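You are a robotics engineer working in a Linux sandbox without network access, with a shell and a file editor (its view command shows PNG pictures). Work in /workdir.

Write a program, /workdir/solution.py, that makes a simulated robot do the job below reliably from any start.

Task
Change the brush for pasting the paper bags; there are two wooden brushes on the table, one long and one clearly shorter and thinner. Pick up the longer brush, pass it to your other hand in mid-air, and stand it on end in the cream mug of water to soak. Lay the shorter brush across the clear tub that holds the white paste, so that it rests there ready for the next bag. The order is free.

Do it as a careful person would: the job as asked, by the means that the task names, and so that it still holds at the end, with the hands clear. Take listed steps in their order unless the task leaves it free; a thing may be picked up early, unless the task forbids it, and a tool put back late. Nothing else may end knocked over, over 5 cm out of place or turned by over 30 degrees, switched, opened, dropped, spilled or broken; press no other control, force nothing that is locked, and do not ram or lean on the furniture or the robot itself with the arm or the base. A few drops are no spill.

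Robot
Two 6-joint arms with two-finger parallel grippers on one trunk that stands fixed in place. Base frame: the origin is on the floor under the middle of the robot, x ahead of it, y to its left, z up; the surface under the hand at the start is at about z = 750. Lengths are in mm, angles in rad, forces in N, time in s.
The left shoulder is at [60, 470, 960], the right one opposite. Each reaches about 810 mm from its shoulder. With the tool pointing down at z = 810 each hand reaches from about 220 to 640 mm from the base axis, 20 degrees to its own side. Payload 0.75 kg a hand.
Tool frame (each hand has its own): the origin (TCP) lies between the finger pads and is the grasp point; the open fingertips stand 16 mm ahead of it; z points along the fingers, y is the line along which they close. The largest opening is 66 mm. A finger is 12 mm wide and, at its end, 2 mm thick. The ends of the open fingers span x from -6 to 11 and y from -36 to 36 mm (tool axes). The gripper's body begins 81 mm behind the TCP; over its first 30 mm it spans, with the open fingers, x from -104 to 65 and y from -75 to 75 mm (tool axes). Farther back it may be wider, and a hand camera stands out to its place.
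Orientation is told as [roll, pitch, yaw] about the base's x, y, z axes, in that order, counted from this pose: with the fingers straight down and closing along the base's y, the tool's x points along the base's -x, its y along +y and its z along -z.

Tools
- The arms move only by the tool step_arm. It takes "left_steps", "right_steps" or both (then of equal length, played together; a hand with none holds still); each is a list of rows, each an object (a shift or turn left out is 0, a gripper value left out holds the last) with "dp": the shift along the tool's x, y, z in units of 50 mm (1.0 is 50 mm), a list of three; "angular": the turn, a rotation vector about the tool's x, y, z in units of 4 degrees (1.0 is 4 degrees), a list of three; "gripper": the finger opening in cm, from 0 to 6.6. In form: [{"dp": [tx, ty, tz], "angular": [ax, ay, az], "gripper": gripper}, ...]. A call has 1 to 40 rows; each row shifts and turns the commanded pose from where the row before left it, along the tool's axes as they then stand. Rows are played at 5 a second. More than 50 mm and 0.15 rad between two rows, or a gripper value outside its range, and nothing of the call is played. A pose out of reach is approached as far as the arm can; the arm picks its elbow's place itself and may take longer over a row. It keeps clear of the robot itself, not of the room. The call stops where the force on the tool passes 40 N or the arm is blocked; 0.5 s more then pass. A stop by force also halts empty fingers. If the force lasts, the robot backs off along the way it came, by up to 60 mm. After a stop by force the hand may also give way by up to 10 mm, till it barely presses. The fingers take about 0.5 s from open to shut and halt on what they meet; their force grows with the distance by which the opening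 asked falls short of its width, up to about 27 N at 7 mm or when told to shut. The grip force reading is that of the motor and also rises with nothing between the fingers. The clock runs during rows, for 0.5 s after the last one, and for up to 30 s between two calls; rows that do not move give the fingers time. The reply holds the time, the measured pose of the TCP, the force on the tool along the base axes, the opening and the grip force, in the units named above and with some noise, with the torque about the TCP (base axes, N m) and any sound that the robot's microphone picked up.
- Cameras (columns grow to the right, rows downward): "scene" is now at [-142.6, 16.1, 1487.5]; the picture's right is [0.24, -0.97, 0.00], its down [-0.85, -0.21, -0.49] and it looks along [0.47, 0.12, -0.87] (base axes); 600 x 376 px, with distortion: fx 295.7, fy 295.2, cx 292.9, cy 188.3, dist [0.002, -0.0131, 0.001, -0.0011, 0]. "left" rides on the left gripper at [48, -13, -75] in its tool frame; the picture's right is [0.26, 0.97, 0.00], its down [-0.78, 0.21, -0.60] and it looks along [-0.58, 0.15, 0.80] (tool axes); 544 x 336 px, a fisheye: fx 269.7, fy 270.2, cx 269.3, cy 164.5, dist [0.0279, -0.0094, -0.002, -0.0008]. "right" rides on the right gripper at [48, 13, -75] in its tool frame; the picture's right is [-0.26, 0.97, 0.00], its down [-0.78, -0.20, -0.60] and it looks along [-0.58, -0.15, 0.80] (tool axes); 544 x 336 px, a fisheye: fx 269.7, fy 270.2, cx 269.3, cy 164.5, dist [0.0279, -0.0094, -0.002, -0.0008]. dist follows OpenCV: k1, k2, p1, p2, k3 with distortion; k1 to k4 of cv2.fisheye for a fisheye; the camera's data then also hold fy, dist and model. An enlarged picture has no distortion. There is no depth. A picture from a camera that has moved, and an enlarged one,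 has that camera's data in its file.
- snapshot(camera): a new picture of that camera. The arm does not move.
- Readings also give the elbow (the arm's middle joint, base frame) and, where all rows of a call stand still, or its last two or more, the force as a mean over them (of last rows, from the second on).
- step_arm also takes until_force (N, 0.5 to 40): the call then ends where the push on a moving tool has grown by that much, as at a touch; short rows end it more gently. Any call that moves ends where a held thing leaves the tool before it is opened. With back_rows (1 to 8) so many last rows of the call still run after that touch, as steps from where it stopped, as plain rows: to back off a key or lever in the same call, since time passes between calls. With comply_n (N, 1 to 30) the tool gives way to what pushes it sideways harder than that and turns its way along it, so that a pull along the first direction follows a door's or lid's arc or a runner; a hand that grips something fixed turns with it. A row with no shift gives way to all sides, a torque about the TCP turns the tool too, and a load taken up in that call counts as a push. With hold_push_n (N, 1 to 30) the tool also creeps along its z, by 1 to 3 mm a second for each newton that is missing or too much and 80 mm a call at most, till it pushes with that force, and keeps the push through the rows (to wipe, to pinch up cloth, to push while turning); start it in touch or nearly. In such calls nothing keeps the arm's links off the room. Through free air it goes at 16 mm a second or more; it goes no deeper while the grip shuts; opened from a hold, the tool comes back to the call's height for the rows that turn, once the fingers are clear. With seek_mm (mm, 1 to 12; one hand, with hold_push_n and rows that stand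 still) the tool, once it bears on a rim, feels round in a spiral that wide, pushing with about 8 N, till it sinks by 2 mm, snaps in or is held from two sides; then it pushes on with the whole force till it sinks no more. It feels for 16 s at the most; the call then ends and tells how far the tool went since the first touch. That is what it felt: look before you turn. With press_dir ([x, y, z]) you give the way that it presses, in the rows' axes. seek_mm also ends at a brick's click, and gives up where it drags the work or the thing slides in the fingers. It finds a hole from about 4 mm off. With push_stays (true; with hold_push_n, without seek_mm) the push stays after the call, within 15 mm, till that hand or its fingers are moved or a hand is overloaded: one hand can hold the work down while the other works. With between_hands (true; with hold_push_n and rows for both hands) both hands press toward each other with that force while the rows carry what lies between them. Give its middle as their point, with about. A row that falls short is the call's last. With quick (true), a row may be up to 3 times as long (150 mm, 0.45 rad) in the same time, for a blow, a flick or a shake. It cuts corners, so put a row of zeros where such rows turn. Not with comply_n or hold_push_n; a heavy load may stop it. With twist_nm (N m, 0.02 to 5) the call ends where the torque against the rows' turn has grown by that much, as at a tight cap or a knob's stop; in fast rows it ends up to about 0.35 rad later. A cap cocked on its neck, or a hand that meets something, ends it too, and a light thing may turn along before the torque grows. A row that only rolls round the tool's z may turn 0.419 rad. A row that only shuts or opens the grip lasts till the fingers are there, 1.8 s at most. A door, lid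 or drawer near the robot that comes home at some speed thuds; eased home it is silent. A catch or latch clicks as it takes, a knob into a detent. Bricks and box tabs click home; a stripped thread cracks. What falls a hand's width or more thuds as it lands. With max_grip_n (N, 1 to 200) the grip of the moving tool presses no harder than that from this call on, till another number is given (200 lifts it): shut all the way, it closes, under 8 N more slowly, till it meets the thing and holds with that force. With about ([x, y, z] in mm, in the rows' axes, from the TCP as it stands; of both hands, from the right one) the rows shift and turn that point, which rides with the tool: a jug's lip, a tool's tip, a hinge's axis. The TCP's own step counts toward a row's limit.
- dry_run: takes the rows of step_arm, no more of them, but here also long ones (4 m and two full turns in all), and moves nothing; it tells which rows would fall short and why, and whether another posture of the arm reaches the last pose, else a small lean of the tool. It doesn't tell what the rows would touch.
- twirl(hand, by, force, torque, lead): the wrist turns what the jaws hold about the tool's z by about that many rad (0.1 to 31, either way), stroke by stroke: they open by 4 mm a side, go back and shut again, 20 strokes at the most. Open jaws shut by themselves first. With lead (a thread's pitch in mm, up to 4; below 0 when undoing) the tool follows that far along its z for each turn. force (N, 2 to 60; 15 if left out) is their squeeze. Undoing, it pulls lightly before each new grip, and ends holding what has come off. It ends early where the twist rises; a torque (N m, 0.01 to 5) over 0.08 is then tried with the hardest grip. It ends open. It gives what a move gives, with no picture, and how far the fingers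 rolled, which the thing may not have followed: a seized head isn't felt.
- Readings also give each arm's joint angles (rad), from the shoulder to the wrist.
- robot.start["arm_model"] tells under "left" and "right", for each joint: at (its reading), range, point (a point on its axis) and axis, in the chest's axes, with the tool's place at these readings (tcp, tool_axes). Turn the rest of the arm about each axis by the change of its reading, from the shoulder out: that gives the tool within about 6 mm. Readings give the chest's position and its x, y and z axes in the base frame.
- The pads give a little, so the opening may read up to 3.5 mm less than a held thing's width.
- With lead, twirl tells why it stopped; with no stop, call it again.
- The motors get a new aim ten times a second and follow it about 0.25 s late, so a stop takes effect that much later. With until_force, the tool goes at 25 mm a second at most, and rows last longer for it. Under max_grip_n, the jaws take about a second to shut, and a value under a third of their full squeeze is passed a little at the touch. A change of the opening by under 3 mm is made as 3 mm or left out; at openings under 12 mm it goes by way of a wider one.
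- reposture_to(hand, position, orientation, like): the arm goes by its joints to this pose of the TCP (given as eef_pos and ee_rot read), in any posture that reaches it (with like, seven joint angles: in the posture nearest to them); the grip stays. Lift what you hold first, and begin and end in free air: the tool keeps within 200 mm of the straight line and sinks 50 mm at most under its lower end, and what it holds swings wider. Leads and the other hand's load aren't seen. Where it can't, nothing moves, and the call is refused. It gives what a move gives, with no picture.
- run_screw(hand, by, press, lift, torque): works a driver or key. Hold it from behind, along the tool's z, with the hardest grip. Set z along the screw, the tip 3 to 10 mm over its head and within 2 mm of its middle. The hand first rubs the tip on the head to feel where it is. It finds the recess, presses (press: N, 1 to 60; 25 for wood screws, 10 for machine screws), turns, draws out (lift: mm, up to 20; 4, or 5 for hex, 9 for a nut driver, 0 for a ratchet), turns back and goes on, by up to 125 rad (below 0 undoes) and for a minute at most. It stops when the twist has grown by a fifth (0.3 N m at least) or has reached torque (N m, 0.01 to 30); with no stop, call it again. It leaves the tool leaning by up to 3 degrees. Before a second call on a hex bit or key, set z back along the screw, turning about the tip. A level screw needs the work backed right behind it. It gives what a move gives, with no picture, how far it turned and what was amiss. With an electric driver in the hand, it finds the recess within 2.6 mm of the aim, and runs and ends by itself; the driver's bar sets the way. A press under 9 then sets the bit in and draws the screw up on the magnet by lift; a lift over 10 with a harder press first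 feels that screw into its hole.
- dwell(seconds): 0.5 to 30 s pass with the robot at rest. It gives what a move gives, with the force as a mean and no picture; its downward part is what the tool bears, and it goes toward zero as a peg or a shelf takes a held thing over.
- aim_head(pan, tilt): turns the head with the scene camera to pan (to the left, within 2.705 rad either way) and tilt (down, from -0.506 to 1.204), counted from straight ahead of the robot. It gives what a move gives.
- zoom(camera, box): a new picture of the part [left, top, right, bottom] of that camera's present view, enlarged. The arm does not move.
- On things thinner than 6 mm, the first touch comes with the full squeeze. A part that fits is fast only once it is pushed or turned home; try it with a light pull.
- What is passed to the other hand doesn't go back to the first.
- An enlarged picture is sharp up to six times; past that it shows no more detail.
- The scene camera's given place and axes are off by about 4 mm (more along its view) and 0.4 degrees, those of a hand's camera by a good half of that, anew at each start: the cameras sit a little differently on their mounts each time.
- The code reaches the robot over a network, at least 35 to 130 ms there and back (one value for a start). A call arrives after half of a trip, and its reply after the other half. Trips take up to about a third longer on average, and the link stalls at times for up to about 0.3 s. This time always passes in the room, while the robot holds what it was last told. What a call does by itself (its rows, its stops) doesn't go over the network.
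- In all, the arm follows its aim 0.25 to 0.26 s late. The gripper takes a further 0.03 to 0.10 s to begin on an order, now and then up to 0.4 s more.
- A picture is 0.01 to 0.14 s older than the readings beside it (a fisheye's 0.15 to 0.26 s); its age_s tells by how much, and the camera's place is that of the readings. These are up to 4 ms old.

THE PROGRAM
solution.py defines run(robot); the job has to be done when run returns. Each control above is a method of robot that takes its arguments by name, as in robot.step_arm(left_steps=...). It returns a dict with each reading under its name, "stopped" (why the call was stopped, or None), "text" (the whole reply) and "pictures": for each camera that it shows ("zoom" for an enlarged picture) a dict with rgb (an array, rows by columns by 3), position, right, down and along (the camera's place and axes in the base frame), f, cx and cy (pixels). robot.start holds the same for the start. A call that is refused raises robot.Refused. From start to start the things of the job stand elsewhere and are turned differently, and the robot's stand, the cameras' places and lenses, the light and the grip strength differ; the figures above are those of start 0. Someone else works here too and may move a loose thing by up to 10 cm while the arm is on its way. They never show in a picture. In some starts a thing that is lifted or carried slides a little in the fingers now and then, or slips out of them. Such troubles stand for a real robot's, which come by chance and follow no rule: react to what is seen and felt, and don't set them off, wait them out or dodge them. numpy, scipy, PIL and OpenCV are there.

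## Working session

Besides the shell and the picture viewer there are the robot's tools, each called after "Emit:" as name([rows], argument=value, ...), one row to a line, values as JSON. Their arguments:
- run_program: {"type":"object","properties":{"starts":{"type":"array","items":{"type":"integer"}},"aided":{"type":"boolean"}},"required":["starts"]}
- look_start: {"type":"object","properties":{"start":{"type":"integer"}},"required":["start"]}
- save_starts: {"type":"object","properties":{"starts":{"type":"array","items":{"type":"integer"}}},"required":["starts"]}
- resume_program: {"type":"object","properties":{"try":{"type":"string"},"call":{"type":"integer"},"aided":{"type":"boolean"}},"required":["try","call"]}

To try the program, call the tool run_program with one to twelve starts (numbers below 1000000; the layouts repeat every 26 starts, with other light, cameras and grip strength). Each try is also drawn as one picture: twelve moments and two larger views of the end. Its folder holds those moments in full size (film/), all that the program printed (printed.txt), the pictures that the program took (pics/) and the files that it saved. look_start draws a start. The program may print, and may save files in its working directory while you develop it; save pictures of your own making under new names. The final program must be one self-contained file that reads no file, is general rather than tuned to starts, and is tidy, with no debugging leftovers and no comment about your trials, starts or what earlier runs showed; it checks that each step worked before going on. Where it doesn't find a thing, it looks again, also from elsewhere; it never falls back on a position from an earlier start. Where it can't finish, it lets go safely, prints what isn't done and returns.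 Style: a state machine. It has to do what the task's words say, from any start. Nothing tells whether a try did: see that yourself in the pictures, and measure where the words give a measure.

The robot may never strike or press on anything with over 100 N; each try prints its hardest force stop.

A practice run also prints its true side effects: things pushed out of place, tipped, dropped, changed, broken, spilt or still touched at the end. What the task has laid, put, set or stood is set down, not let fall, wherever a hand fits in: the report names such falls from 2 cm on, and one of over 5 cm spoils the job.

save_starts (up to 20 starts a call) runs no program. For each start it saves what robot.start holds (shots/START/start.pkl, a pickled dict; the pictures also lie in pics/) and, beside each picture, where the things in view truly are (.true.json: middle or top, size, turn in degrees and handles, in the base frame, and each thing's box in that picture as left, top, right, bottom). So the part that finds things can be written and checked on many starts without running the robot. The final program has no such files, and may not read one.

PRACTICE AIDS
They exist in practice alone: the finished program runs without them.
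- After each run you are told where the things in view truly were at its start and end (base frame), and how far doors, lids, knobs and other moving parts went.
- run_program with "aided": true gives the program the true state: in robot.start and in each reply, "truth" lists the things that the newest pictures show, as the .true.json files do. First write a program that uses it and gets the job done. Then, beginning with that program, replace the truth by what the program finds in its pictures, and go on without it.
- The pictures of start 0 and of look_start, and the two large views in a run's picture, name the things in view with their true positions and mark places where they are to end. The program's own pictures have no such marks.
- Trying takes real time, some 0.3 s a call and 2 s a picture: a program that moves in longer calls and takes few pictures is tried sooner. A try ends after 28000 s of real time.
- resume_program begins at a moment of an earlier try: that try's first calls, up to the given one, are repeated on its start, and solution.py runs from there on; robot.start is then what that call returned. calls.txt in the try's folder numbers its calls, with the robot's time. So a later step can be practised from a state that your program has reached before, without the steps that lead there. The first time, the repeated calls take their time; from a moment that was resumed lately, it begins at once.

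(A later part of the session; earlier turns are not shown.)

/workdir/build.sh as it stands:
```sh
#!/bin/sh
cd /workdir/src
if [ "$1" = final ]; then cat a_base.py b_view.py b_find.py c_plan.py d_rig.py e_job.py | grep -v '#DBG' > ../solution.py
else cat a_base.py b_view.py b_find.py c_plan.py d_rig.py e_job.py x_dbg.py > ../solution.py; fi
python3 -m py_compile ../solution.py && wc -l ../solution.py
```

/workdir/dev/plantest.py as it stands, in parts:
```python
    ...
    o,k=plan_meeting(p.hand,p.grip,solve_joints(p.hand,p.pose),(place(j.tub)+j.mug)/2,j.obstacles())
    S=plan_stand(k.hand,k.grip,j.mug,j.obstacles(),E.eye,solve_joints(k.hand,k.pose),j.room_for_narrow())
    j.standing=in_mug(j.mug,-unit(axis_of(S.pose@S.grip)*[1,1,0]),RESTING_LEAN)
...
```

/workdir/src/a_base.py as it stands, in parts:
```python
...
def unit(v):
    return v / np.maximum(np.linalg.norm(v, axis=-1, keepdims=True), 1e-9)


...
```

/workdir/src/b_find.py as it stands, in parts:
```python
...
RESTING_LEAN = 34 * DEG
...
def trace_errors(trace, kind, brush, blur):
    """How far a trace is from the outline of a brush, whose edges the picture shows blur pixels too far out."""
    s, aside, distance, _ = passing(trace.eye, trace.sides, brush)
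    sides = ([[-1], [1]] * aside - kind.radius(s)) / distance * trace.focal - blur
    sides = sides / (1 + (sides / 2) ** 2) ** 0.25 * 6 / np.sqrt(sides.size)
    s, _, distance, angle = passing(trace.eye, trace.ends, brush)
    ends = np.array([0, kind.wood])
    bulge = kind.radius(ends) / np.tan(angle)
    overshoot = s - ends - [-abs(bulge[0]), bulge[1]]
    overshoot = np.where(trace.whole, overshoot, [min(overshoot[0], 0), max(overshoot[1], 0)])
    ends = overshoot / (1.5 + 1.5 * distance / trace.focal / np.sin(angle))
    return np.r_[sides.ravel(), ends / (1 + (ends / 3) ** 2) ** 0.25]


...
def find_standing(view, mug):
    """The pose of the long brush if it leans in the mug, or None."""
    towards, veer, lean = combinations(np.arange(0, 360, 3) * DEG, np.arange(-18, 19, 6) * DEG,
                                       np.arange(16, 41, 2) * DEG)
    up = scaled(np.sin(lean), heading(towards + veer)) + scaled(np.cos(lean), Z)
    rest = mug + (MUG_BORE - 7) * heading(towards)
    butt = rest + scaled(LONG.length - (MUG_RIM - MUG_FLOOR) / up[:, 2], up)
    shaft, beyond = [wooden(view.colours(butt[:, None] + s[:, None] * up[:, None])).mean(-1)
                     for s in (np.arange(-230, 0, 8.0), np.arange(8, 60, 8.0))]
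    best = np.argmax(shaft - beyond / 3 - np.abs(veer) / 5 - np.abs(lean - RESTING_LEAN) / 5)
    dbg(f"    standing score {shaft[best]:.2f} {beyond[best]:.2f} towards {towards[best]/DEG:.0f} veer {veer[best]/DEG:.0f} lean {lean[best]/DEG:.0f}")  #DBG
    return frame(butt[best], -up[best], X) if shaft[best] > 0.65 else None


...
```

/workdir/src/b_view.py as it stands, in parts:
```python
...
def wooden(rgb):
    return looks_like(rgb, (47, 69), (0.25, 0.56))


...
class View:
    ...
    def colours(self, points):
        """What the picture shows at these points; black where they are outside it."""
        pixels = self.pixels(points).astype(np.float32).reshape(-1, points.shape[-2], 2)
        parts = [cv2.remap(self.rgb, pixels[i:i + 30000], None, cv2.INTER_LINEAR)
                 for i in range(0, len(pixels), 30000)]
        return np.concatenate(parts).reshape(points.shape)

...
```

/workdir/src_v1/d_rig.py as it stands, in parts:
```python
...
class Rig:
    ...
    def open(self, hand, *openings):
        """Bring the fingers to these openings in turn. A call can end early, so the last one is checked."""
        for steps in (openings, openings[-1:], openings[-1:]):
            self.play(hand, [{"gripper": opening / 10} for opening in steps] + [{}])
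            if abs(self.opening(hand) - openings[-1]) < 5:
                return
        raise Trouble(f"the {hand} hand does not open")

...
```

View /tmp/m.png

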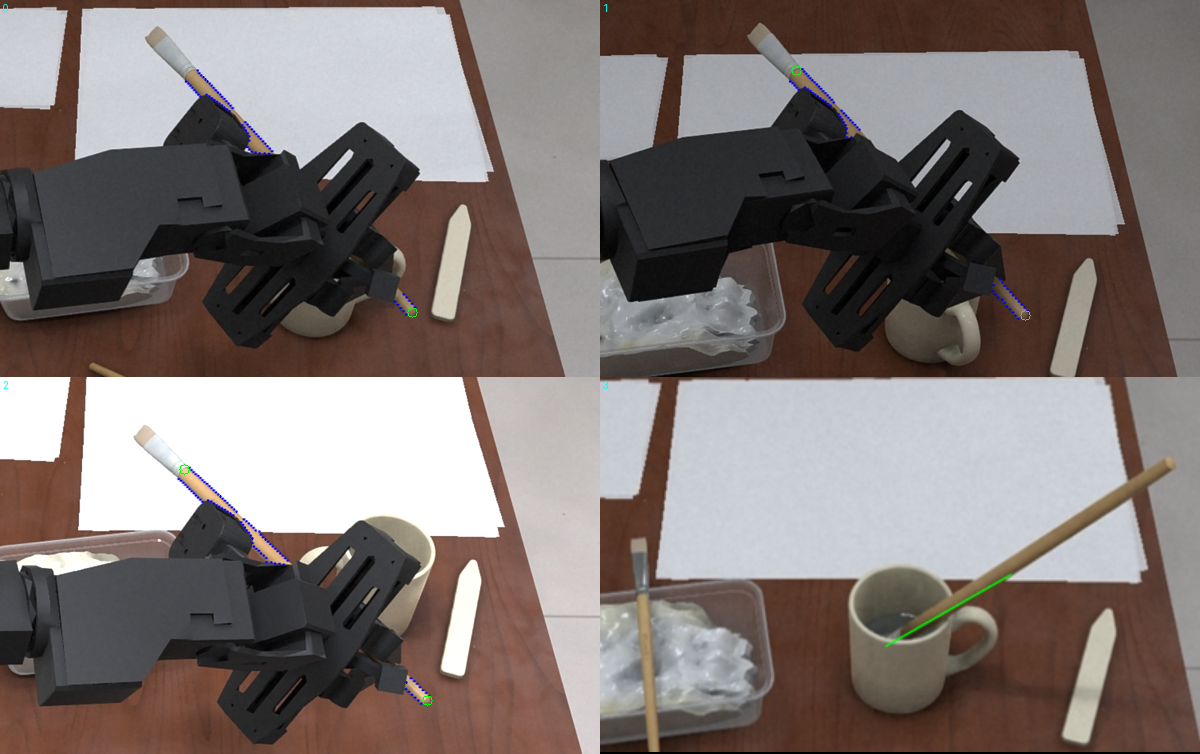

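```bash
cd /workdir && cat > dev/ed.py <<'EOF'
def sub(p, *pairs):
    p='/workdir/src/'+p; s=open(p).read()
    for a,b in pairs:
        assert s.count(a)==1, (p, s.count(a), a)
        s=s.replace(a,b)
    open(p,'w').write(s)
def block(p,start,end,new):
    p='/workdir/src/'+p; s=open(p).read(); a=s.index(start); b=s.index(end,a); open(p,'w').write(s[:a]+new+s[b:])
EOF
cd dev && python3 - <<'EOF'
from ed import *
sub('b_find.py',
('''    sides = sides / (1 + (sides / 2) ** 2) ** 0.25 * 6 / np.sqrt(sides.size)
''','''    sides = sides / (1 + (sides / 2) ** 2) ** np.where(sides < 0, 0.5, 0.25) * 6 / np.sqrt(sides.size)
'''),
('''    shaft, beyond = [wooden(view.colours(butt[:, None] + s[:, None] * up[:, None])).mean(-1)
                     for s in (np.arange(-230, 0, 8.0), np.arange(8, 60, 8.0))]
    best = np.argmax(shaft - beyond / 3 - np.abs(veer) / 5 - np.abs(lean - RESTING_LEAN) / 5)
''','''    shaft = wooden(view.colours(butt[:, None] - np.arange(4, 230, 6.0)[:, None] * up[:, None])).mean(-1)
    span = np.linalg.norm(np.cross(up, unit(butt - view.eye)), axis=-1)
    best = np.argmax(shaft * (1 + span / 3) - np.abs(veer) / 5 - np.abs(lean - RESTING_LEAN) / 2)
'''),(' {beyond[best]:.2f}',''))
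EOF
sed -i 's/j.obstacles(),E.eye,/j.obstacles(),/' plantest.py; python3 t11.py | grep -v "^lay\|mug share" | cut -c1-130; cd ..; ./build.sh; cd dev; python3 plantest.py 2>&1 | tail -27 | cut -c1-170
```

```text
    measure n45 whole[0 1] n84 whole[1 1] misfit 5.3 bias 0.02 d [-30.7  -3.9 -13.1] a [-0.2 11.1]
016_start1 err [ 7.7 -0.6 -1. ]
    measure n96 whole[0 1] n92 whole[0 1] misfit 6.7 bias 0.05 d [14.5 15.7 17.3] a [1.2 0.9]
017_start6 err [-1.5  2.1 10.9]
    measure n87 whole[1 1] n65 whole[0 1] misfit 4.4 bias 0.02 d [1.5 5.5 7.6] a [ 0.7 -0.7]
018_start24 err [7.7 1.4 4.4]
/010_start0
pass    measure n36 whole[0 1] misfit 41.8 bias -0.13 d [11.7  0.6  0.6] a [-0.9 -0.6]
    standing score 0.99 towards 36 veer 0 lean 34
       mid[ 446.  -109.2  898.4] yaw-144.0 el-56.0 TRUE mid[ 444. -114.  900.] yaw-140.0 el0.0
010_start19
pass    measure n51 whole[0 1] misfit 32.4 bias 0.11 d [-3.5  4.3  1.3] a [-5.5 -1.1]
    standing score 1.00 towards 246 veer 0 lean 34
       mid[ 378.4 -132.   898.4] yaw66.0 el-56.0 TRUE mid[ 373. -130.  898.] yaw65.0 el0.0
010_start24
pass    measure n57 whole[0 1] misfit 18.0 bias 0.16 d [-3.3 -4.6 -4.5] a [-1.   0.8]
    standing score 1.00 towards 231 veer 0 lean 34
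       mid[ 606.7 -119.2  898.4] yaw51.0 el-56.0 TRUE mid[ 614. -125.  898.] yaw50.0 el0.0
/012_start1
pass    measure n60 whole[0 1] misfit 13.3 bias 0.10 d [-8.7  2.6  1.4] a [-0.3  1.9]
012_start12
pass    measure n48 whole[0 1] misfit 40.6 bias -0.08 d [7.3 1.5 1. ] a [-5.5 -0.8]
    standing score 1.00 towards 66 veer 0 lean 34
       mid[ 475.5 -145.5  898.4] yaw-114.0 el-56.0 TRUE mid[ 472. -143.  898.] yaw-112.0 el0.0
/012_start2
pass    measure n52 whole[0 1] misfit 26.3 bias 0.07 d [0.6 2.6 0.7] a [ 1.1 -0.1]
    standing score 1.00 towards 264 veer 0 lean 34
       mid[ 407.7 -142.9  898.4] yaw84.0 el-56.0 TRUE mid[ 396. -140.  899.] yaw84.0 el0.0
/012_start3
pass    measure n83 whole[0 1] misfit 19.7 bias -0.07 d [ -0.2  -3.8 -16.2] a [-4.3  0.9]
    standing score 1.00 towards 294 veer 0 lean 34
       mid[454.5 120.9 898.4] yaw114.0 el-56.0 TRUE mid[451. 114. 899.] yaw116.0 el0.0
/012_start4
pass    measure n47 whole[0 1] misfit 30.3 bias 0.02 d [-7.3 -0.1  0.5] a [1.2 2.1]
    standing score 1.00 towards 57 veer 0 lean 34
       mid[413.8 -87.  898.4] yaw-123.0 el-56.0 TRUE mid[423. -78. 898.] yaw-124.0 el0.0
/012_start5
pass    measure n36 whole[0 1] misfit 46.8 bias -0.35 d [14.2  3.8  1.7] a [-1.1  0.7]
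    standing score 1.00 towards 231 veer 0 lean 34
       mid[ 444.4 -157.2  898.4] yaw51.0 el-56.0 TRUE mid[ 434. -155.  899.] yaw51.0 el0.0
/012_start6
pass    measure n38 whole[0 1] misfit 33.7 bias 0.01 d [7.2 0.4 0.5] a [-3.9 -1.5]
    standing score 1.00 towards 246 veer 0 lean 34
       mid[414.1 -91.5 898.4] yaw66.0 el-56.0 TRUE mid[415. -90. 898.] yaw69.0 el0.0
/012_start9
pass    measure n67 whole[1 1] misfit 10.3 bias 0.05 d [-7.8  8.   3.4] a [3.  0.3]
       mid[ 335.8 -344.   898.4] yaw-174.0 el-56.0 TRUE mid[ 335. -343.  898.] yaw-173.0 el0.0
1499 ../solution.py
0 pick r 1.0 s45 e74 meet 2.5 e113,89 stand 3.6 e69 narrow l 1.3 s125 e59 lay 1.2 e62 look r 0.1 0.7s 2.3s
1 pick l 1.2 s45 e62 meet 2.6 e65,109 stand 1.2 e132 narrow l 2.1 s135 e86 lay 0.9 e62 look r 0.1 0.7s 2.4s
2 pick l 1.0 s45 e74 meet 3.0 e75,94 stand 1.1 e113 narrow l 1.1 s135 e86 lay 0.9 e85 look l 0.1 0.9s 2.6s
3 pick l 1.1 s45 e117 meet 3.6 e81,73 stand 2.9 e62 narrow l 2.0 s125 e125 lay 1.3 e135 look l 0.1 0.7s 2.2s
4 pick l 1.0 s45 e68 meet 2.8 e79,103 stand 2.0 e97 narrow l 2.3 s145 e63 lay 0.6 e74 look l 0.1 0.7s 2.3s
5 pick l 1.2 s45 e60 meet 2.8 e69,83 stand 1.1 e104 narrow l 1.5 s135 e60 lay 1.4 e74 look r 0.1 0.5s 2.0s
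6 pick l 1.0 s45 e74 meet 3.2 e93,74 stand 1.2 e97 narrow l 1.1 s135 e100 lay 0.9 e85 look l 0.1 0.6s 2.2s
7 pick l 2.6 s45 e58 meet 2.8 e66,112 stand 1.2 e117 narrow l 1.4 s135 e74 lay 2.1 e62 look r 0.1 0.5s 2.0s
8 pick r 1.0 s45 e74 meet 2.5 e113,89 stand 3.5 e62 narrow l 2.7 s115 e58 lay 1.7 e75 look r 0.1 0.7s 2.3s
9 pick l 9.3 s45 e45 meet 2.9 e55,135 stand 1.4 e144 narrow r 1.0 s135 e118 lay 0.9 e92 look r 0.1 0.7s 2.1s
10 pick l 1.2 s45 e60 meet 2.7 e69,83 stand 1.2 e100 narrow l 1.1 s135 e59 lay 1.1 e68 look l 0.1 0.5s 2.0s
11 pick l 1.0 s45 e74 meet 2.9 e69,83 stand 1.1 e103 narrow l 2.1 s135 e100 lay 0.9 e85 look l 0.1 0.6s 2.3s
12 pick l 1.3 s45 e58 meet 2.5 e68,108 stand 1.2 e125 narrow l 1.2 s135 e69 lay 1.1 e60 look r 0.1 0.6s 2.2s
13 pick l 1.1 s45 e58 meet 3.0 e81,61 stand 1.1 e88 narrow l 1.7 s135 e94 lay 1.4 e63 look l 0.1 0.5s 1.8s
14 pick l 1.0 s45 e74 meet 3.1 e75,94 stand 1.2 e107 narrow l 1.1 s135 e96 lay 0.9 e85 look l 0.1 0.7s 2.4s
15 pick l 2.6 s45 e58 meet 2.7 e58,103 stand 1.2 e113 narrow r 1.0 s135 e96 lay 3.8 e58 look r 0.1 0.5s 1.9s
16 pick l 1.3 s45 e58 meet 2.5 e68,108 stand 1.2 e117 narrow l 1.4 s135 e66 lay 1.3 e62 look r 0.1 0.6s 2.3s
17 pick l 1.1 s45 e58 meet 2.9 e61,76 stand 1.1 e88 narrow l 1.0 s135 e73 lay 1.2 e63 look l 0.1 0.5s 1.8s
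18 pick l 1.2 s45 e60 meet 2.8 e69,83 stand 1.2 e102 narrow l 1.8 s135 e57 lay 1.6 e58 look r 0.1 0.6s 1.9s
19 pick l 1.0 s45 e83 meet 3.0 e93,74 stand 1.2 e94 narrow l 1.4 s135 e70 lay 1.0 e96 look l 0.1 0.8s 2.6s
20 pick l 1.0 s45 e74 meet 3.0 e75,94 stand 1.1 e118 narrow l 2.0 s135 e106 lay 0.9 e73 look l 0.1 0.7s 2.4s
21 pick l 1.0 s45 e74 meet 2.9 e69,83 stand 1.1 e98 narrow l 1.8 s135 e103 lay 1.3 e85 look l 0.1 0.7s 2.4s
22 pick l 1.3 s45 e58 meet 2.7 e65,109 stand 1.2 e106 narrow l 1.3 s125 e59 lay 1.2 e62 look r 0.1 0.7s 2.4s
23 pick l 1.3 s45 e58 meet 2.6 e65,109 stand 1.3 e103 narrow l 1.6 s135 e56 lay 1.4 e72 look r 0.1 0.8s 2.5s
24 pick l 2.1 s45 e60 meet 3.0 e72,66 stand 1.2 e65 narrow l 3.5 s135 e53 lay 3.8 e60 look l 0.1 0.3s 1.6s
25 pick l 1.0 s45 e74 meet 3.1 e75,94 stand 1.1 e103 narrow l 1.1 s135 e85 lay 0.9 e85 look l 0.1 0.7s 2.5s
```

```bash
cd /workdir && ls && wc -l src/*.py solution.py && cat build.sh
```

```text
__pycache__
build.sh
dev
pics
runs
shots
solution.py
src
src_v1
start0
   303 src/a_base.py
   347 src/b_find.py
    99 src/b_view.py
   218 src/c_plan.py
    88 src/d_rig.py
   146 src/e_aided.py
   395 src/e_job.py
    49 src/x_dbg.py
  1499 solution.py
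  3144 total
#!/bin/sh
cd /workdir/src
if [ "$1" = final ]; then cat a_base.py b_view.py b_find.py c_plan.py d_rig.py e_job.py | grep -v '#DBG' > ../solution.py
else cat a_base.py b_view.py b_find.py c_plan.py d_rig.py e_job.py x_dbg.py > ../solution.py; fi
python3 -m py_compile ../solution.py && wc -l ../solution.py
```

```bash
cd /workdir && cat src/a_base.py src/b_view.py
```

```text
"""Change the pasting brush.

The long brush is picked up, passed to the other hand and stood in the mug; the
narrow one is laid across the paste tub. Lengths are in mm, angles in rad, and
poses are 4 x 4 matrices in the base frame (most functions take stacks of them).
"""
from collections import Counter
from dataclasses import dataclass

import cv2
import numpy as np
from scipy import ndimage
from scipy.optimize import least_squares
from scipy.spatial.transform import Rotation

X, Y, Z = np.eye(3)
DEG = np.pi / 180
HANDS = ("left", "right")
OTHER = {"left": "right", "right": "left"}

# The things of the job.
TABLE = 750.0
MUG_RIM, MUG_FLOOR = TABLE + 95, TABLE + 7
MUG_RADIUS, MUG_BORE, MUG_HANDLE = 39.0, 35.0, 78.0
TUB_RIM, PASTE_TOP = TABLE + 56, TABLE + 46
TUB_HALF, TUB_CORNER = np.array([89.0, 60.0]), 16.0


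@dataclass(frozen=True)
class Kind:
    """A brush. Its frame has the origin at the butt and x towards the bristles."""
    name: str
    length: float
    wood: float
    balance: float
    diameters: tuple  # of the wooden handle, at equal steps from the butt to the ferrule

    def radius(self, s):
        steps = np.linspace(0, self.wood, len(self.diameters))
        return np.interp(s, steps, self.diameters) / 2


LONG = Kind("long brush", 341.0, 280.0, 190.0, (8.4, 9.7, 10.6, 11.3, 12.3, 12.0))
NARROW = Kind("narrow brush", 248.0, 185.0, 135.0, (6.2, 7.2, 8.0, 8.7, 9.6, 9.2))

# The robot.
SHOULDER = {"left": np.array([60.0, 470.0, 960.0]), "right": np.array([60.0, -470.0, 960.0])}
UPPER_ARM, FOREARM, WRIST_TO_TCP, ELBOW_OFFSET = 305.9, 300.0, 200.0, 0.1974
JOINT_LOW = np.array([-2.0, -1.5, 0.7, -2.85, 0.25, -2.9])
JOINT_HIGH = np.array([2.0, 1.17, 2.9, 2.85, 2.05, 2.9])
PLATE_FRONT, PLATE_BOTTOM, PLATE_TOP = 175.0, 790.0, 831.0
FINGERTIP, WIDE_OPEN = 16.0, 66.0
HAND_CAMERA = np.array([48.0, 0.0, -75.0])
NECK, NECK_TO_EYE = np.array([-207.0, 0.0, 1505.0]), 80.0
TOOL_DOWN = np.diag([-1.0, 1.0, -1.0])


class Trouble(Exception):
    """A step did not work out."""


# ---------------------------------------------------------------- geometry

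def unit(v):
    return v / np.maximum(np.linalg.norm(v, axis=-1, keepdims=True), 1e-9)


def dot(a, b):
    return np.sum(a * b, axis=-1)


def heading(angle):
    return np.stack([np.cos(angle), np.sin(angle), np.zeros_like(angle)], axis=-1)


def scaled(amount, v):
    return np.asarray(amount, float)[..., None] * v


def pose_of(rotation, origin):
    origin = np.asarray(origin, float)
    pose = np.zeros(np.broadcast_shapes(rotation.shape[:-2], origin.shape[:-1]) + (4, 4))
    pose[..., :3, :3], pose[..., :3, 3], pose[..., 3, 3] = rotation, origin, 1
    return pose


def shift(offset):
    return pose_of(np.eye(3), offset)


def turn(axis, angle):
    angle = np.asarray(angle, float)[..., None, None]
    skew = np.cross(np.eye(3), axis)
    return pose_of(np.eye(3) + np.sin(angle) * skew + (1 - np.cos(angle)) * skew @ skew, np.zeros(3))


def frame(origin, x, z_hint=-Z):
    """The pose with this x axis whose z axis is nearest to z_hint."""
    x = unit(x)
    y = unit(np.cross(z_hint, x))
    return pose_of(np.stack(np.broadcast_arrays(x, y, np.cross(x, y)), axis=-1), origin)


def swivel(a, b):
    """The least turn from direction a to direction b."""
    return pose_of(Rotation.align_vectors([b], [a])[0].as_matrix(), np.zeros(3))


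def inverse(pose):
    rotation = np.swapaxes(pose[..., :3, :3], -1, -2)
    return pose_of(rotation, -(rotation @ pose[..., :3, 3:])[..., 0])


def place(pose):
    return pose[..., :3, 3]


def axis_of(pose, index=0):
    return pose[..., :3, index]


def along(brush, s):
    """The point of a brush at s from its butt."""
    return place(brush) + scaled(s, axis_of(brush))


def carry(pose, points):
    return points @ np.swapaxes(pose[..., :3, :3], -1, -2) + place(pose)[..., None, :]


def twist(a, b):
    """The rotation vector from pose a to pose b, in a's axes."""
    return Rotation.from_matrix(a[:3, :3].T @ b[:3, :3]).as_rotvec()


def gap(a, b):
    return np.linalg.norm(place(a) - place(b), axis=-1)


def between(a, b, shares):
    """Poses on the straight way from a to b."""
    rotations = a[:3, :3] @ Rotation.from_rotvec(scaled(shares, twist(a, b))).as_matrix()
    return pose_of(rotations, place(a) + scaled(shares, place(b) - place(a)))


def combinations(*options):
    return [grid.ravel() for grid in np.meshgrid(*options, indexing="ij")]


# ---------------------------------------------------------------- arm model

def solve_joints(hand, pose):
    """The joint angles for a pose of the TCP, with the elbow up and the wrist bent forward."""
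    wrist = place(pose) - WRIST_TO_TCP * axis_of(pose, 2) - SHOULDER[hand]
    waist = np.arctan2(wrist[..., 1], wrist[..., 0])
    cosine = (dot(wrist, wrist) - UPPER_ARM ** 2 - FOREARM ** 2) / (2 * UPPER_ARM * FOREARM)
    bend = np.arccos(np.clip(cosine, -1, 1))
    upper = (np.arctan2(np.hypot(wrist[..., 0], wrist[..., 1]), wrist[..., 2])
             - np.arctan2(FOREARM * np.sin(bend), UPPER_ARM + FOREARM * np.cos(bend)))
    rest = turn(Y, -upper - bend) @ turn(Z, -waist) @ pose
    return np.stack([waist, upper - ELBOW_OFFSET, bend + ELBOW_OFFSET,
                     np.arctan2(rest[..., 1, 2], rest[..., 0, 2]),
                     np.arccos(np.clip(rest[..., 2, 2], -1, 1)),
                     np.arctan2(rest[..., 2, 1], -rest[..., 2, 0])], axis=-1)


def links(hand, joints):
    """The elbow, the wrist and the TCP's pose at these joint angles."""
    q = np.moveaxis(joints, -1, 0)
    upper = shift(SHOULDER[hand]) @ turn(Z, q[0]) @ turn(Y, q[1] + ELBOW_OFFSET)
    elbow = upper @ shift(UPPER_ARM * Z) @ turn(Y, q[2] - ELBOW_OFFSET)
    wrist = elbow @ shift(FOREARM * Z) @ turn(Z, q[3]) @ turn(Y, q[4]) @ turn(Z, q[5])
    return place(elbow), place(wrist), wrist @ shift(WRIST_TO_TCP * Z)


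def strain(joints):
    """A cost that grows towards the joints' limits, the stretched arm and the straight wrist."""
    room = np.minimum(joints - JOINT_LOW, JOINT_HIGH - joints)
    cost = np.sum(np.clip(1 - room / np.array([0.3, 0.2, 0.35, 0.4, 0.35, 0.35]), 0, None) ** 2, -1)
    return np.where(room.min(-1) < 0, np.inf, 3 * cost)


FINGER_BALLS = np.array([[2, 1, 3, 7], [-3, 4, -13, 8], [7, 4, -13, 8], [-10, 7, -30, 10],
                         [14, 7, -30, 10], [-15, 8, -52, 11], [18, 8, -52, 11]], float)
BODY_BALLS = np.array([[x, y, -86, 15] for x in (-15, 15) for y in (-62, -31, 0, 31, 62)]
                      + [[-82, 0, -95, 30], [-45, 0, -100, 20], [50, 0, -76, 20],
                         [-10, 0, -120, 32], [0, 0, -160, 35]], float)


def tool_balls(opening):
    """Balls (x, y, z, radius) that fill the gripper, in the tool frame."""
    finger = FINGER_BALLS + [0, opening / 2, 0, 0]
    return np.concatenate([finger, finger * [1, -1, 1, 1], BODY_BALLS])


def brush_balls(kind, brush):
    points = carry(brush, scaled(np.linspace(0, kind.length, 20), X))
    return np.concatenate([points, np.full(points.shape[:-1] + (1,), 5.0)], axis=-1)


def arm_balls(hand, joints, tool):
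    """Balls that fill the arm and what is given in its tool frame, in the base frame."""
    elbow, wrist, tcp = links(hand, joints)
    elbow, wrist = elbow[..., None, :], wrist[..., None, :]
    shares = np.linspace(0, 1, 7)[:, None]
    points = np.concatenate([carry(tcp, tool[..., :3]), wrist + shares * (elbow - wrist),
                             elbow + shares[1:3] * (SHOULDER[hand] - elbow)], axis=-2)
    radii = np.concatenate([np.broadcast_to(tool[..., 3], points.shape[:-2] + tool.shape[-2:-1]),
                            np.full(points.shape[:-2] + (9,), 45.0)], axis=-1)
    return np.concatenate([points, radii[..., None]], axis=-1)


# ---------------------------------------------------------------- obstacles
# An obstacle is a function that gives the distance of points from it.

def outside(*excess):
    excess = np.stack(excess, axis=-1)
    return np.linalg.norm(np.maximum(excess, 0), axis=-1) + np.minimum(excess.max(-1), 0)


def table_top(points):
    return points[..., 2] - TABLE


def base_plate(points):
    height = np.maximum(points[..., 2] - PLATE_TOP, PLATE_BOTTOM - points[..., 2])
    return outside(points[..., 0] - PLATE_FRONT, height)


def post(centre, radius, top):
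    return lambda p: outside(np.linalg.norm(p[..., :2] - centre[:2], axis=-1) - radius, p[..., 2] - top)


def heap(balls):
    return lambda p: np.min([np.linalg.norm(p - ball[:3], axis=-1) - ball[3] for ball in balls], axis=0)


def rod(kind, brush):
    def distance(points):
        s = np.clip(dot(points - place(brush), axis_of(brush)), 0, kind.length)
        return np.linalg.norm(points - along(brush, s), axis=-1) - 6
    return distance


def beyond_rim(tub, points):
    """How far points lie outside the tub's outline, seen from above."""
    x, y = np.moveaxis(np.abs((points - place(tub)) @ tub[:3, :2]) - TUB_HALF + TUB_CORNER, -1, 0)
    return outside(x, y) - TUB_CORNER


def ground(tub, points):
    """The height of what lies under points: the table, the tub's rim or the paste."""
    beyond = beyond_rim(tub, points)
    return np.select([beyond > 3, beyond > -9], [TABLE, TUB_RIM], PASTE_TOP)


def tub_body(tub):
    def distance(points):
        beyond, z = beyond_rim(tub, points), points[..., 2]
        return np.minimum(outside(np.abs(beyond + 4) - 4, z - TUB_RIM), outside(beyond, z - PASTE_TOP))
    return distance


def mug_body(mug, handle_ways):
    """A mug is told by the middle of its rim."""
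    handles = [post(mug + 58 * way, MUG_HANDLE - 60, MUG_RIM - 8) for way in handle_ways]
    parts = [post(mug, MUG_RADIUS + 2, MUG_RIM)] + handles
    return lambda points: np.min([part(points) for part in parts], axis=0)


FIXTURES = [table_top, base_plate] + [post(SHOULDER[hand], radius, top) for hand in HANDS
                                      for radius, top in ((112, 865), (70, 1000))]


def clearances(balls, obstacles):
    return np.stack([np.min(obstacle(balls[..., :3]) - balls[..., 3], axis=-1)
                     for obstacle in obstacles], axis=-1)


def crowding(balls, obstacles, wanted=20.0):
    """A cost that grows as the balls come near an obstacle, and is infinite within one."""
    room = clearances(balls, obstacles)
    cost = np.sum(np.clip(1 - room / wanted, 0, None) ** 2, axis=-1)
    return np.where(room.min(-1) < 0, np.inf, 3 * cost)


def screened(balls, eye, rays, distances, margin):
    """For each ray from the eye, whether one of the balls is in its way within the distance."""
    offsets = balls[..., None, :3] - eye
    miss = np.linalg.norm(np.cross(offsets, rays[..., None, :, :]), axis=-1)
    nearer = np.linalg.norm(offsets, axis=-1) < distances[..., None, :]
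    return np.any((miss < balls[..., None, 3] + margin) & nearer, axis=-2)


def awkwardness(hand, poses, tool, obstacles, wanted=20.0):
    """The cost of each of a stack of poses; tool holds the same balls for all, or a set for each."""
    joints = solve_joints(hand, poses)
    cost = strain(joints)
    free = np.isfinite(cost)
    balls = arm_balls(hand, joints[free], tool if tool.ndim == 2 else tool[free])
    cost[free] += crowding(balls, obstacles, wanted)
    return cost


# ---------------------------------------------------------------- pictures

def tints(rgb):
    """How red and how yellow colours are, whatever their brightness."""
    logs = np.log(rgb + 6.0)
    return logs[..., 0] - logs[..., 1], logs[..., 1] - logs[..., 2]


def colour_cast(rgb):
    """The factors by which a camera tints white and grey things."""
    red, yellow = tints(rgb)
    neutral = (np.abs(red) < 0.2) & (np.abs(yellow) < 0.2) & (rgb[..., 1] > 90) & (rgb.max(-1) < 245)
    if neutral.mean() < 0.02:
        return np.ones(3)
    return np.exp([np.median(red[neutral]), 0, -np.median(yellow[neutral])])


def developed(rgb, cast):
    """A picture without its colour cast, and with the colour restored that bright places lose."""
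    plain = (rgb + 25 * (rgb / 255) ** 6) / cast
    red, green, blue = np.moveaxis(plain, -1, 0)
    plain[..., 0] = np.where(rgb[..., 0] > 248, np.maximum(red, green * (green / (blue + 1)) ** 0.6), red)
    return cv2.GaussianBlur(plain.astype(np.float32), (0, 0), 0.6)


def within(value, low, high, soft):
    return np.clip(np.minimum(value - low, high - value) / soft + 0.5, 0, 1)


def looks_like(rgb, hues, strengths):
    red, yellow = tints(rgb)
    return (within(np.arctan2(yellow, red) / DEG, *hues, 6) * within(np.hypot(red, yellow), *strengths, 0.04)
            * within(rgb[..., 0], 35, np.inf, 15))


def wooden(rgb):
    return looks_like(rgb, (47, 69), (0.25, 0.56))


def creamy(rgb):
    return looks_like(rgb, (44, 95), (0.08, 0.30))


class View:
    """A picture with the camera that took it."""

    def __init__(self, picture, cast):
        self.rgb = developed(picture["rgb"], cast)
        self.eye = np.asarray(picture["position"], float)
        self.axes = np.array([picture["right"], picture["down"], picture["along"]], float)
        self.focal = np.array([picture["f"], picture.get("fy", picture["f"])])
        self.centre = np.array([picture["cx"], picture["cy"]])
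        self.fisheye = picture["dist"] if picture.get("model") == "fisheye" else None

    def pixels(self, points):
        local = (points - self.eye) @ self.axes.T
        off_axis, depth = np.linalg.norm(local[..., :2], axis=-1) + 1e-9, local[..., 2]
        if self.fisheye is None:
            scale = 1 / np.maximum(depth, 1e-3)
        else:
            angle = np.minimum(np.arctan2(off_axis, depth), 1.4)
            scale = angle * np.polyval([*self.fisheye[::-1], 1], angle ** 2) / off_axis
        return scaled(scale, local[..., :2]) * self.focal + self.centre

    def colours(self, points):
        """What the picture shows at these points; black where they are outside it."""
        pixels = self.pixels(points).astype(np.float32).reshape(-1, points.shape[-2], 2)
        parts = [cv2.remap(self.rgb, pixels[i:i + 30000], None, cv2.INTER_LINEAR)
                 for i in range(0, len(pixels), 30000)]
        return np.concatenate(parts).reshape(points.shape)

    def at_height(self, rays, z):
        return self.eye + scaled((z - self.eye[2]) / rays[..., 2], rays)

    def align(self, seen, known):
        """Correct the camera's axes so that what it shows at one point is seen at the other."""
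        self.axes = carry(swivel(seen - self.eye, known - self.eye), self.axes)


def stitched(pictures):
    """One picture from enlarged parts of the same view."""
    focal = max(part["f"] for part in pictures)
    corners = np.array([(np.array([(0, 0), part["rgb"].shape[1::-1]]) - [part["cx"], part["cy"]]) * focal / part["f"]
                        for part in pictures])
    centre = -corners.min((0, 1))
    width, height = (corners.max((0, 1)) + centre).astype(int)
    rgb = np.zeros((height, width, 3), np.uint8)
    for part, (origin, _) in zip(pictures, corners + centre):
        scale = focal / part["f"]
        cv2.warpAffine(np.ascontiguousarray(part["rgb"]), np.array([[scale, 0, origin[0]], [0, scale, origin[1]]]),
                       (width, height), rgb, cv2.INTER_LINEAR, cv2.BORDER_TRANSPARENT)
    return dict(pictures[0], rgb=rgb, f=focal, cx=centre[0], cy=centre[1])


def level_grid(middle, reach, step):
    """Points round middle at its height, with x along the first index and y along the second."""
    offsets = [np.arange(-half, half + step / 2, step) for half in np.broadcast_to(reach, 2)]
    return middle + np.stack(np.meshgrid(*offsets, [0.0], indexing="ij"), axis=-1)[:, :, 0]
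```

```bash
cd /workdir && cat src/c_plan.py src/d_rig.py
```

```text
# ---------------------------------------------------------------- planning
# A grip is the pose of a brush in the tool frame.

PICK_OPENING, RELEASE_OPENING = 38.0, 24.0
HOVER = 65.0
GRIP_SPACING = 70.0
LEAN = 24 * DEG


@dataclass
class Plan:
    hand: str
    pose: np.ndarray
    grip: np.ndarray
    cost: float


def make_grip(s, side, slant, depth):
    """The brush crosses the fingers at s, depth ahead of the TCP, its bristles towards side * x."""
    direction = scaled(side * np.cos(slant), X) + scaled(np.sin(slant), Z)
    return frame(scaled(depth, Z) - scaled(s, direction), direction, Z)


def grip_of(pose, brush):
    grip = inverse(pose) @ brush
    return frame(place(grip), axis_of(grip), Z)


def centred(grip):
    """The grip once the closing fingers have brought the brush into their middle."""
    return frame(place(grip) * [1, 0, 1], axis_of(grip) * [1, 0, 1], Z)


def held_at(grip):
    """How far from its butt the fingers hold a brush."""
    return -grip[..., 0, 3] / grip[..., 0, 0]


def backed_off(poses, distance=HOVER):
    return poses @ shift(-distance * Z)


def raised(poses, height):
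    return shift(height * Z) @ poses


def cheapest(hand, poses, grips, costs):
    best = np.argmin(costs)
    return Plan(hand, poses[best], np.broadcast_to(grips, poses.shape)[best], costs[best])


def pick_options(hand, kind, brush, tub, obstacles, best_at):
    """Poses, grips and costs for taking a lying brush, best at best_at from its butt."""
    s, side, slant, roll = combinations(np.arange(25, kind.wood - 5, 10.0), (-1, 1),
                                        np.arange(-30, 31, 15) * DEG, np.arange(-60, 61, 4) * DEG)
    points = along(brush, s)
    on_table = points[:, 2] < TABLE + 15
    room = points[:, 2] - ground(tub, points) - 6 * ~on_table
    grips = make_grip(s, side, slant, np.clip(FINGERTIP - room, -5, FINGERTIP - 5))
    poses = frame(place(brush), axis_of(brush)) @ turn(X, roll) @ inverse(grips)
    costs = ((roll / np.where(on_table, 13 * DEG, 30 * DEG)) ** 2 + (slant / (25 * DEG)) ** 2
             + np.sqrt(1 + ((s - best_at) / 15) ** 2) + 0.7 * (side > 0) + 2 * (beyond_rim(tub, points) < 0))
    costs += fingers_cost(hand, poses, obstacles) + fingers_cost(hand, backed_off(poses), obstacles) / 2
    return poses, grips, costs


def fingers_cost(hand, poses, obstacles):
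    """The awkwardness of poses in which the open fingertips may touch the table."""
    obstacles = [obstacle for obstacle in obstacles if obstacle is not table_top]
    return awkwardness(hand, poses, tool_balls(PICK_OPENING), obstacles + [lambda p: table_top(p) + 12], 12.0)


def receiving_grip(grip):
    s = held_at(grip)
    return make_grip(s + GRIP_SPACING if s < 115 else min(s - GRIP_SPACING, 110), -1, 0.0, -7.0)


def plan_meeting(giver, grip, joints, spot, obstacles):
    """Where the giver offers the long brush, near spot, and where the other hand takes it."""
    taker, taken = OTHER[giver], receiving_grip(grip)
    x, y, z, yaw, roll = combinations(np.arange(320, 521, 40), np.arange(-160, 161, 40), (TABLE + 180, TABLE + 215),
                                      np.r_[-45:46:15, 135:226:15] * DEG, np.arange(45, 86, 20) * DEG)
    direction = heading(yaw)
    brush = frame(np.stack([x, y, z], -1) - held_at(taken) * direction, direction)
    inward = np.sign(direction[:, 0]) * (-1 if giver == "left" else 1)
    offer = brush @ turn(X, inward * roll) @ inverse(grip)
    take = brush @ turn(X, inward * (roll - 135 * DEG)) @ inverse(taken)
    tool = tool_balls(WIDE_OPEN)
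    costs = crowding(brush_balls(LONG, brush), obstacles, 50.0)
    for hand, poses in ((giver, offer), (taker, take)):
        costs += awkwardness(hand, poses, tool, obstacles, 35.0) + strain(solve_joints(hand, backed_off(poses, 90)))
    costs += (dot(*[along(brush, LONG.balance)[:, :2] - spot[:2]] * 2) / 150 ** 2 + (z - TABLE) / 100
              + np.linalg.norm(solve_joints(giver, offer) - joints, axis=-1) / 2)
    return cheapest(giver, offer, grip, costs), cheapest(taker, take, taken, costs)


def in_mug(mug, towards, lean):
    """The long brush with its bristles on the mug's floor, leaning evenly across the middle."""
    direction = -np.sin(lean) * towards - np.cos(lean) * Z
    tip = mug + (MUG_RIM - MUG_FLOOR) * (-Z - np.tan(lean) / 2 * towards)
    return frame(tip - LONG.length * direction, direction, towards)


def over_mug(brush, mug, height):
    """The brush moved so that its bristles are this high over the middle of the mug."""
    return shift(mug + height * Z - along(brush, LONG.length)) @ brush


def hidden_share(hand, poses, tool, targets):
    """The share of the targets that an arm hides from the head."""
    balls = arm_balls(hand, solve_joints(hand, poses), tool)
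    offsets = targets - NECK - NECK_TO_EYE * X
    return screened(balls, NECK + NECK_TO_EYE * X, unit(offsets), np.linalg.norm(offsets, axis=-1), 15).mean(-1)


def plan_stand(hand, grip, mug, obstacles, joints=None, keep_free=None):
    """The pose that leans the long brush in the mug, out of the way of the balls keep_free."""
    towards, roll = combinations(np.arange(0, 360, 15) * DEG, np.arange(0, 360, 10) * DEG)
    brush = in_mug(mug, heading(towards), LEAN)
    hovering = over_mug(brush, mug, 50)
    poses, above = [b @ turn(X, roll) @ inverse(grip) for b in (brush, hovering)]
    tool = tool_balls(WIDE_OPEN)
    costs = (awkwardness(hand, poses, tool, obstacles, 30.0) + awkwardness(hand, above, tool, obstacles)
             + awkwardness(hand, backed_off(poses, 80), tool, obstacles, 30.0) / 2)
    free = np.isfinite(costs)
    targets = np.concatenate([carry(hovering[free], scaled(np.linspace(170, LONG.length, 6), X)),
                              np.broadcast_to(mug, (free.sum(), 2, 3))], axis=1)
    costs[free] += 10 * hidden_share(hand, above[free], tool, targets)
    costs += 150 * np.clip(dot(axis_of(brush), unit(mug - NECK)) - 0.75, 0, None) ** 2
    costs += 6 * np.clip(axis_of(poses, 2)[:, 2], 0, None) ** 2
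    if joints is not None:
        costs += np.linalg.norm(solve_joints(hand, above) - joints, axis=-1) / 2
    if keep_free is not None:
        resting = brush_balls(LONG, in_mug(mug, heading(towards), RESTING_LEAN))
        costs += 10 * np.clip(1 - clearances(resting, [heap(keep_free)])[:, 0] / 110, 0, None) ** 2
    return cheapest(hand, poses, grip, costs)


def plan_lay(hand, grip, tub, obstacles):
    """The pose that lays the narrow brush across the tub."""
    yaw, flip, roll, aside = combinations(np.arange(-45, 46, 15) * DEG, (-90 * DEG, 90 * DEG),
                                          np.arange(-45, 46, 7.5) * DEG, (-20.0, 0.0, 20.0))
    direction = axis_of(tub @ turn(Z, yaw + flip))
    middle = along(tub, aside * (np.abs(yaw) < 20 * DEG)) + NARROW.radius(NARROW.balance) * Z
    brush = frame(middle - NARROW.balance * direction, direction)
    poses = brush @ turn(X, roll) @ inverse(grip)
    tool = tool_balls(RELEASE_OPENING)
    costs = (awkwardness(hand, poses, tool, obstacles) + awkwardness(hand, raised(poses, HOVER), tool, obstacles)
             + 2 * hidden_share(hand, poses, tool, carry(brush, scaled(np.linspace(0, NARROW.wood, 8), X)))
             + (yaw / (40 * DEG)) ** 2 + (roll / (25 * DEG)) ** 2 + (aside / 30) ** 2)
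    return cheapest(hand, poses, grip, costs)


def best_pair(hand, options, sequel):
    """The pick that goes best with what follows it, and that sequel; each way round is weighed."""
    poses, grips, costs = options
    picks = [cheapest(hand, poses, grips, np.where(grips[:, 0, 0] * side > 0, costs, np.inf)) for side in (-1, 1)]
    return min([(pick, sequel(pick.grip)) for pick in picks if np.isfinite(pick.cost)], key=total_cost, default=None)


def total_cost(plans):
    return np.inf if plans is None else sum(plan.cost for plan in plans)


def plan_look(hand, spot, obstacles):
    """A pose from which the hand's camera sees the table round a spot, between the open fingers."""
    yaw, roll, pitch = combinations(np.arange(-180, 180, 15) * DEG, np.arange(-20, 21, 10) * DEG,
                                    np.arange(-30, 11, 10) * DEG)
    rotation = turn(Z, yaw) @ pose_of(TOOL_DOWN, np.zeros(3)) @ turn(X, roll) @ turn(Y, -pitch)
    poses = shift(spot) @ rotation @ shift([70, 0, -200])
    sight = unit(carry(poses, HAND_CAMERA[None])[:, 0] - spot)
    costs = (awkwardness(hand, poses, tool_balls(WIDE_OPEN), obstacles, 40.0) + 3 * np.cos(yaw) ** 2
             + dot(*[sight - unit(Z + 0.15 * X)] * 2) / 0.2 ** 2)
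    return cheapest(hand, poses, np.eye(4), costs)


def plan_put_down(hand, kind, grip, spot, obstacles):
    """A pose that lays a held brush on a free part of the table near a spot."""
    x, y, yaw, roll = combinations(*[np.arange(-160, 161, 40)] * 2, np.arange(0, 360, 15) * DEG,
                                   np.arange(-20, 21, 20) * DEG)
    middle = np.stack([spot[0] + x, spot[1] + y, np.full(x.shape, TABLE + 14)], axis=-1)
    brush = frame(middle - kind.length / 2 * heading(yaw), heading(yaw))
    poses = brush @ turn(X, roll) @ inverse(grip)
    costs = (fingers_cost(hand, poses, obstacles) + crowding(brush_balls(kind, brush), obstacles)
             + strain(solve_joints(hand, raised(poses, HOVER))) + np.hypot(x, y) / 100 + np.abs(roll))
    return cheapest(hand, poses, grip, costs)


def plan_route(hand, start, goal, tool, obstacles):
    """Poses on a free way from start to goal, or None. Joints move evenly between waypoints."""
    first, last = solve_joints(hand, start), solve_joints(hand, goal)
    ends = clearances(arm_balls(hand, np.array([first, last]), tool), obstacles)
    needed = np.minimum(ends.min(0) - 2, 25)
    lifts = [[solve_joints(hand, raised(pose, height)) for height in (0, 50, 110)] for pose in (start, goal)]
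    detours = [[a, b] for a in lifts[0] for b in lifts[1]]
    random = np.random.default_rng(0)
    spread = np.array([0.4, 0.4, 0.4, 0.6, 0.4, 0.8])
    for _ in range(150):
        via = np.clip((first + last) / 2 + spread * random.normal(size=6), JOINT_LOW, JOINT_HIGH)
        detours.append([lifts[0][random.integers(3)], via, lifts[1][random.integers(3)]])
    best, best_cost = None, np.inf
    for detour in detours:
        waypoints = np.array([first] + detour + [last])
        steps = np.linalg.norm(np.diff(waypoints, axis=0) * [2, 2, 1.5, 0.7, 1, 0.7], axis=1)
        if steps.sum() >= best_cost:
            continue
        marks = np.r_[0, np.cumsum(steps)]
        samples = np.linspace(0, marks[-1], int(marks[-1] / 0.04) + 2)
        joints = np.stack([np.interp(samples, marks, q) for q in waypoints.T], axis=-1)
        if np.any(joints < np.minimum(JOINT_LOW, first) - 1e-6) or np.any(joints > np.maximum(JOINT_HIGH, first) + 1e-6):
            continue
        room = clearances(arm_balls(hand, joints, tool), obstacles).min(0)
        cost = steps.sum() + np.sum(np.clip(np.minimum(ends.min(0), 50) - room, 0, None)) / 25
        if np.all(room >= needed) and cost < best_cost:
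            best, best_cost = joints, cost
    return None if best is None else links(hand, best)[2]


# ---------------------------------------------------------------- motion

class Rig:
    """Moves the arms. The joints are soft, so every move starts from the measured pose."""

    def __init__(self, robot):
        self.robot, self.reading = robot, robot.start
        self.held = {}  # by hand: the kind of brush and the grip on it

    def pose(self, hand):
        rotation = Rotation.from_euler("xyz", self.reading[hand + "_ee_rot"]).as_matrix()
        return pose_of(rotation @ TOOL_DOWN, self.reading[hand + "_eef_pos"])

    def joints(self, hand):
        return solve_joints(hand, self.pose(hand))

    def opening(self, hand):
        return self.reading[hand + "_width"]

    def grips_something(self, hand):
        return 2.0 < self.opening(hand) < 15.0

    def tool(self, hand):
        """Balls that fill the gripper and what it holds."""
        balls = tool_balls(self.opening(hand))
        return np.concatenate([balls, brush_balls(*self.held[hand])]) if hand in self.held else balls

    def play(self, hand, rows, **options):
        try:
            self.reading = self.robot.step_arm(**{hand + "_steps": rows}, **options)
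        except self.robot.Refused as refusal:
            raise Trouble(f"a move of the {hand} arm was refused: {refusal}") from None
        dbg_move(self, hand, rows)  #DBG
        for holder in list(self.held):
            if not self.grips_something(holder):
                raise Trouble(f"the {self.held.pop(holder)[0].name} slipped out of the {holder} hand")
        if self.reading["stopped"] and not options:
            raise Trouble(f"the {hand} arm stopped: {self.reading['stopped']}")

    def open(self, hand, *openings):
        """Bring the fingers to these openings in turn. A call can end early, so the last one is checked."""
        for steps in (openings, openings[-1:], openings[-1:]):
            self.play(hand, [{"gripper": opening / 10} for opening in steps] + [{}])
            if abs(self.opening(hand) - openings[-1]) < 5:
                return
        raise Trouble(f"the {hand} hand does not open")

    def grasp(self, hand, kind, grip):
        self.play(hand, [{"gripper": 0}, {}])
        if not self.grips_something(hand):
            raise Trouble(f"the {hand} hand missed the {kind.name}")
        self.held[hand] = kind, grip

    def release(self, hand, opening):
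        """Open the fingers step by step."""
        del self.held[hand]
        self.open(hand, 16, *np.arange(16, opening, 8), opening, opening)

    def follow(self, hand, poses, pace):
        """Go through the poses, gently at both ends, by at most pace mm a row."""
        sizes = [max(gap(a, b), 280 * np.linalg.norm(twist(a, b))) for a, b in zip(poses, poses[1:])]
        marks = np.r_[0, np.cumsum(sizes)]
        count = int(marks[-1] / pace) + 3
        if count > 39 and len(poses) > 2:
            self.follow(hand, poses[:len(poses) // 2 + 1], pace)
            return self.follow(hand, poses[len(poses) // 2:], pace)
        count = min(count, 39)
        speeds = np.minimum(np.minimum(np.arange(count), np.arange(count)[::-1]) + 1, 3)
        indices = np.interp(np.r_[0, np.cumsum(speeds)] / speeds.sum() * marks[-1], marks, np.arange(len(poses)))
        stops = [between(poses[i], poses[i + 1], np.array([index - i]))[0]
                 for index, i in zip(indices, np.minimum(indices.astype(int), len(poses) - 2))]
        self.play(hand, [{"dp": list(place(inverse(a) @ b) / 50), "angular": list(twist(a, b) / (4 * DEG))}
                         for a, b in zip(stops, stops[1:])] + [{}])
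        if gap(self.pose(hand), poses[-1]) > 45:
            raise Trouble(f"the {hand} arm did not get where it was sent")

    def move(self, hand, goal, pace=20.0):
        self.follow(hand, [self.pose(hand), goal], pace)

    def settle(self, hand, goal, tolerance=3.0, tries=4):
        """Move, and correct the pose until it is read within the tolerance."""
        for _ in range(tries):
            pose = self.pose(hand)
            if gap(pose, goal) < tolerance and np.linalg.norm(twist(pose, goal)) < 0.6 * DEG * tolerance:
                return
            self.move(hand, goal, 15.0)
```

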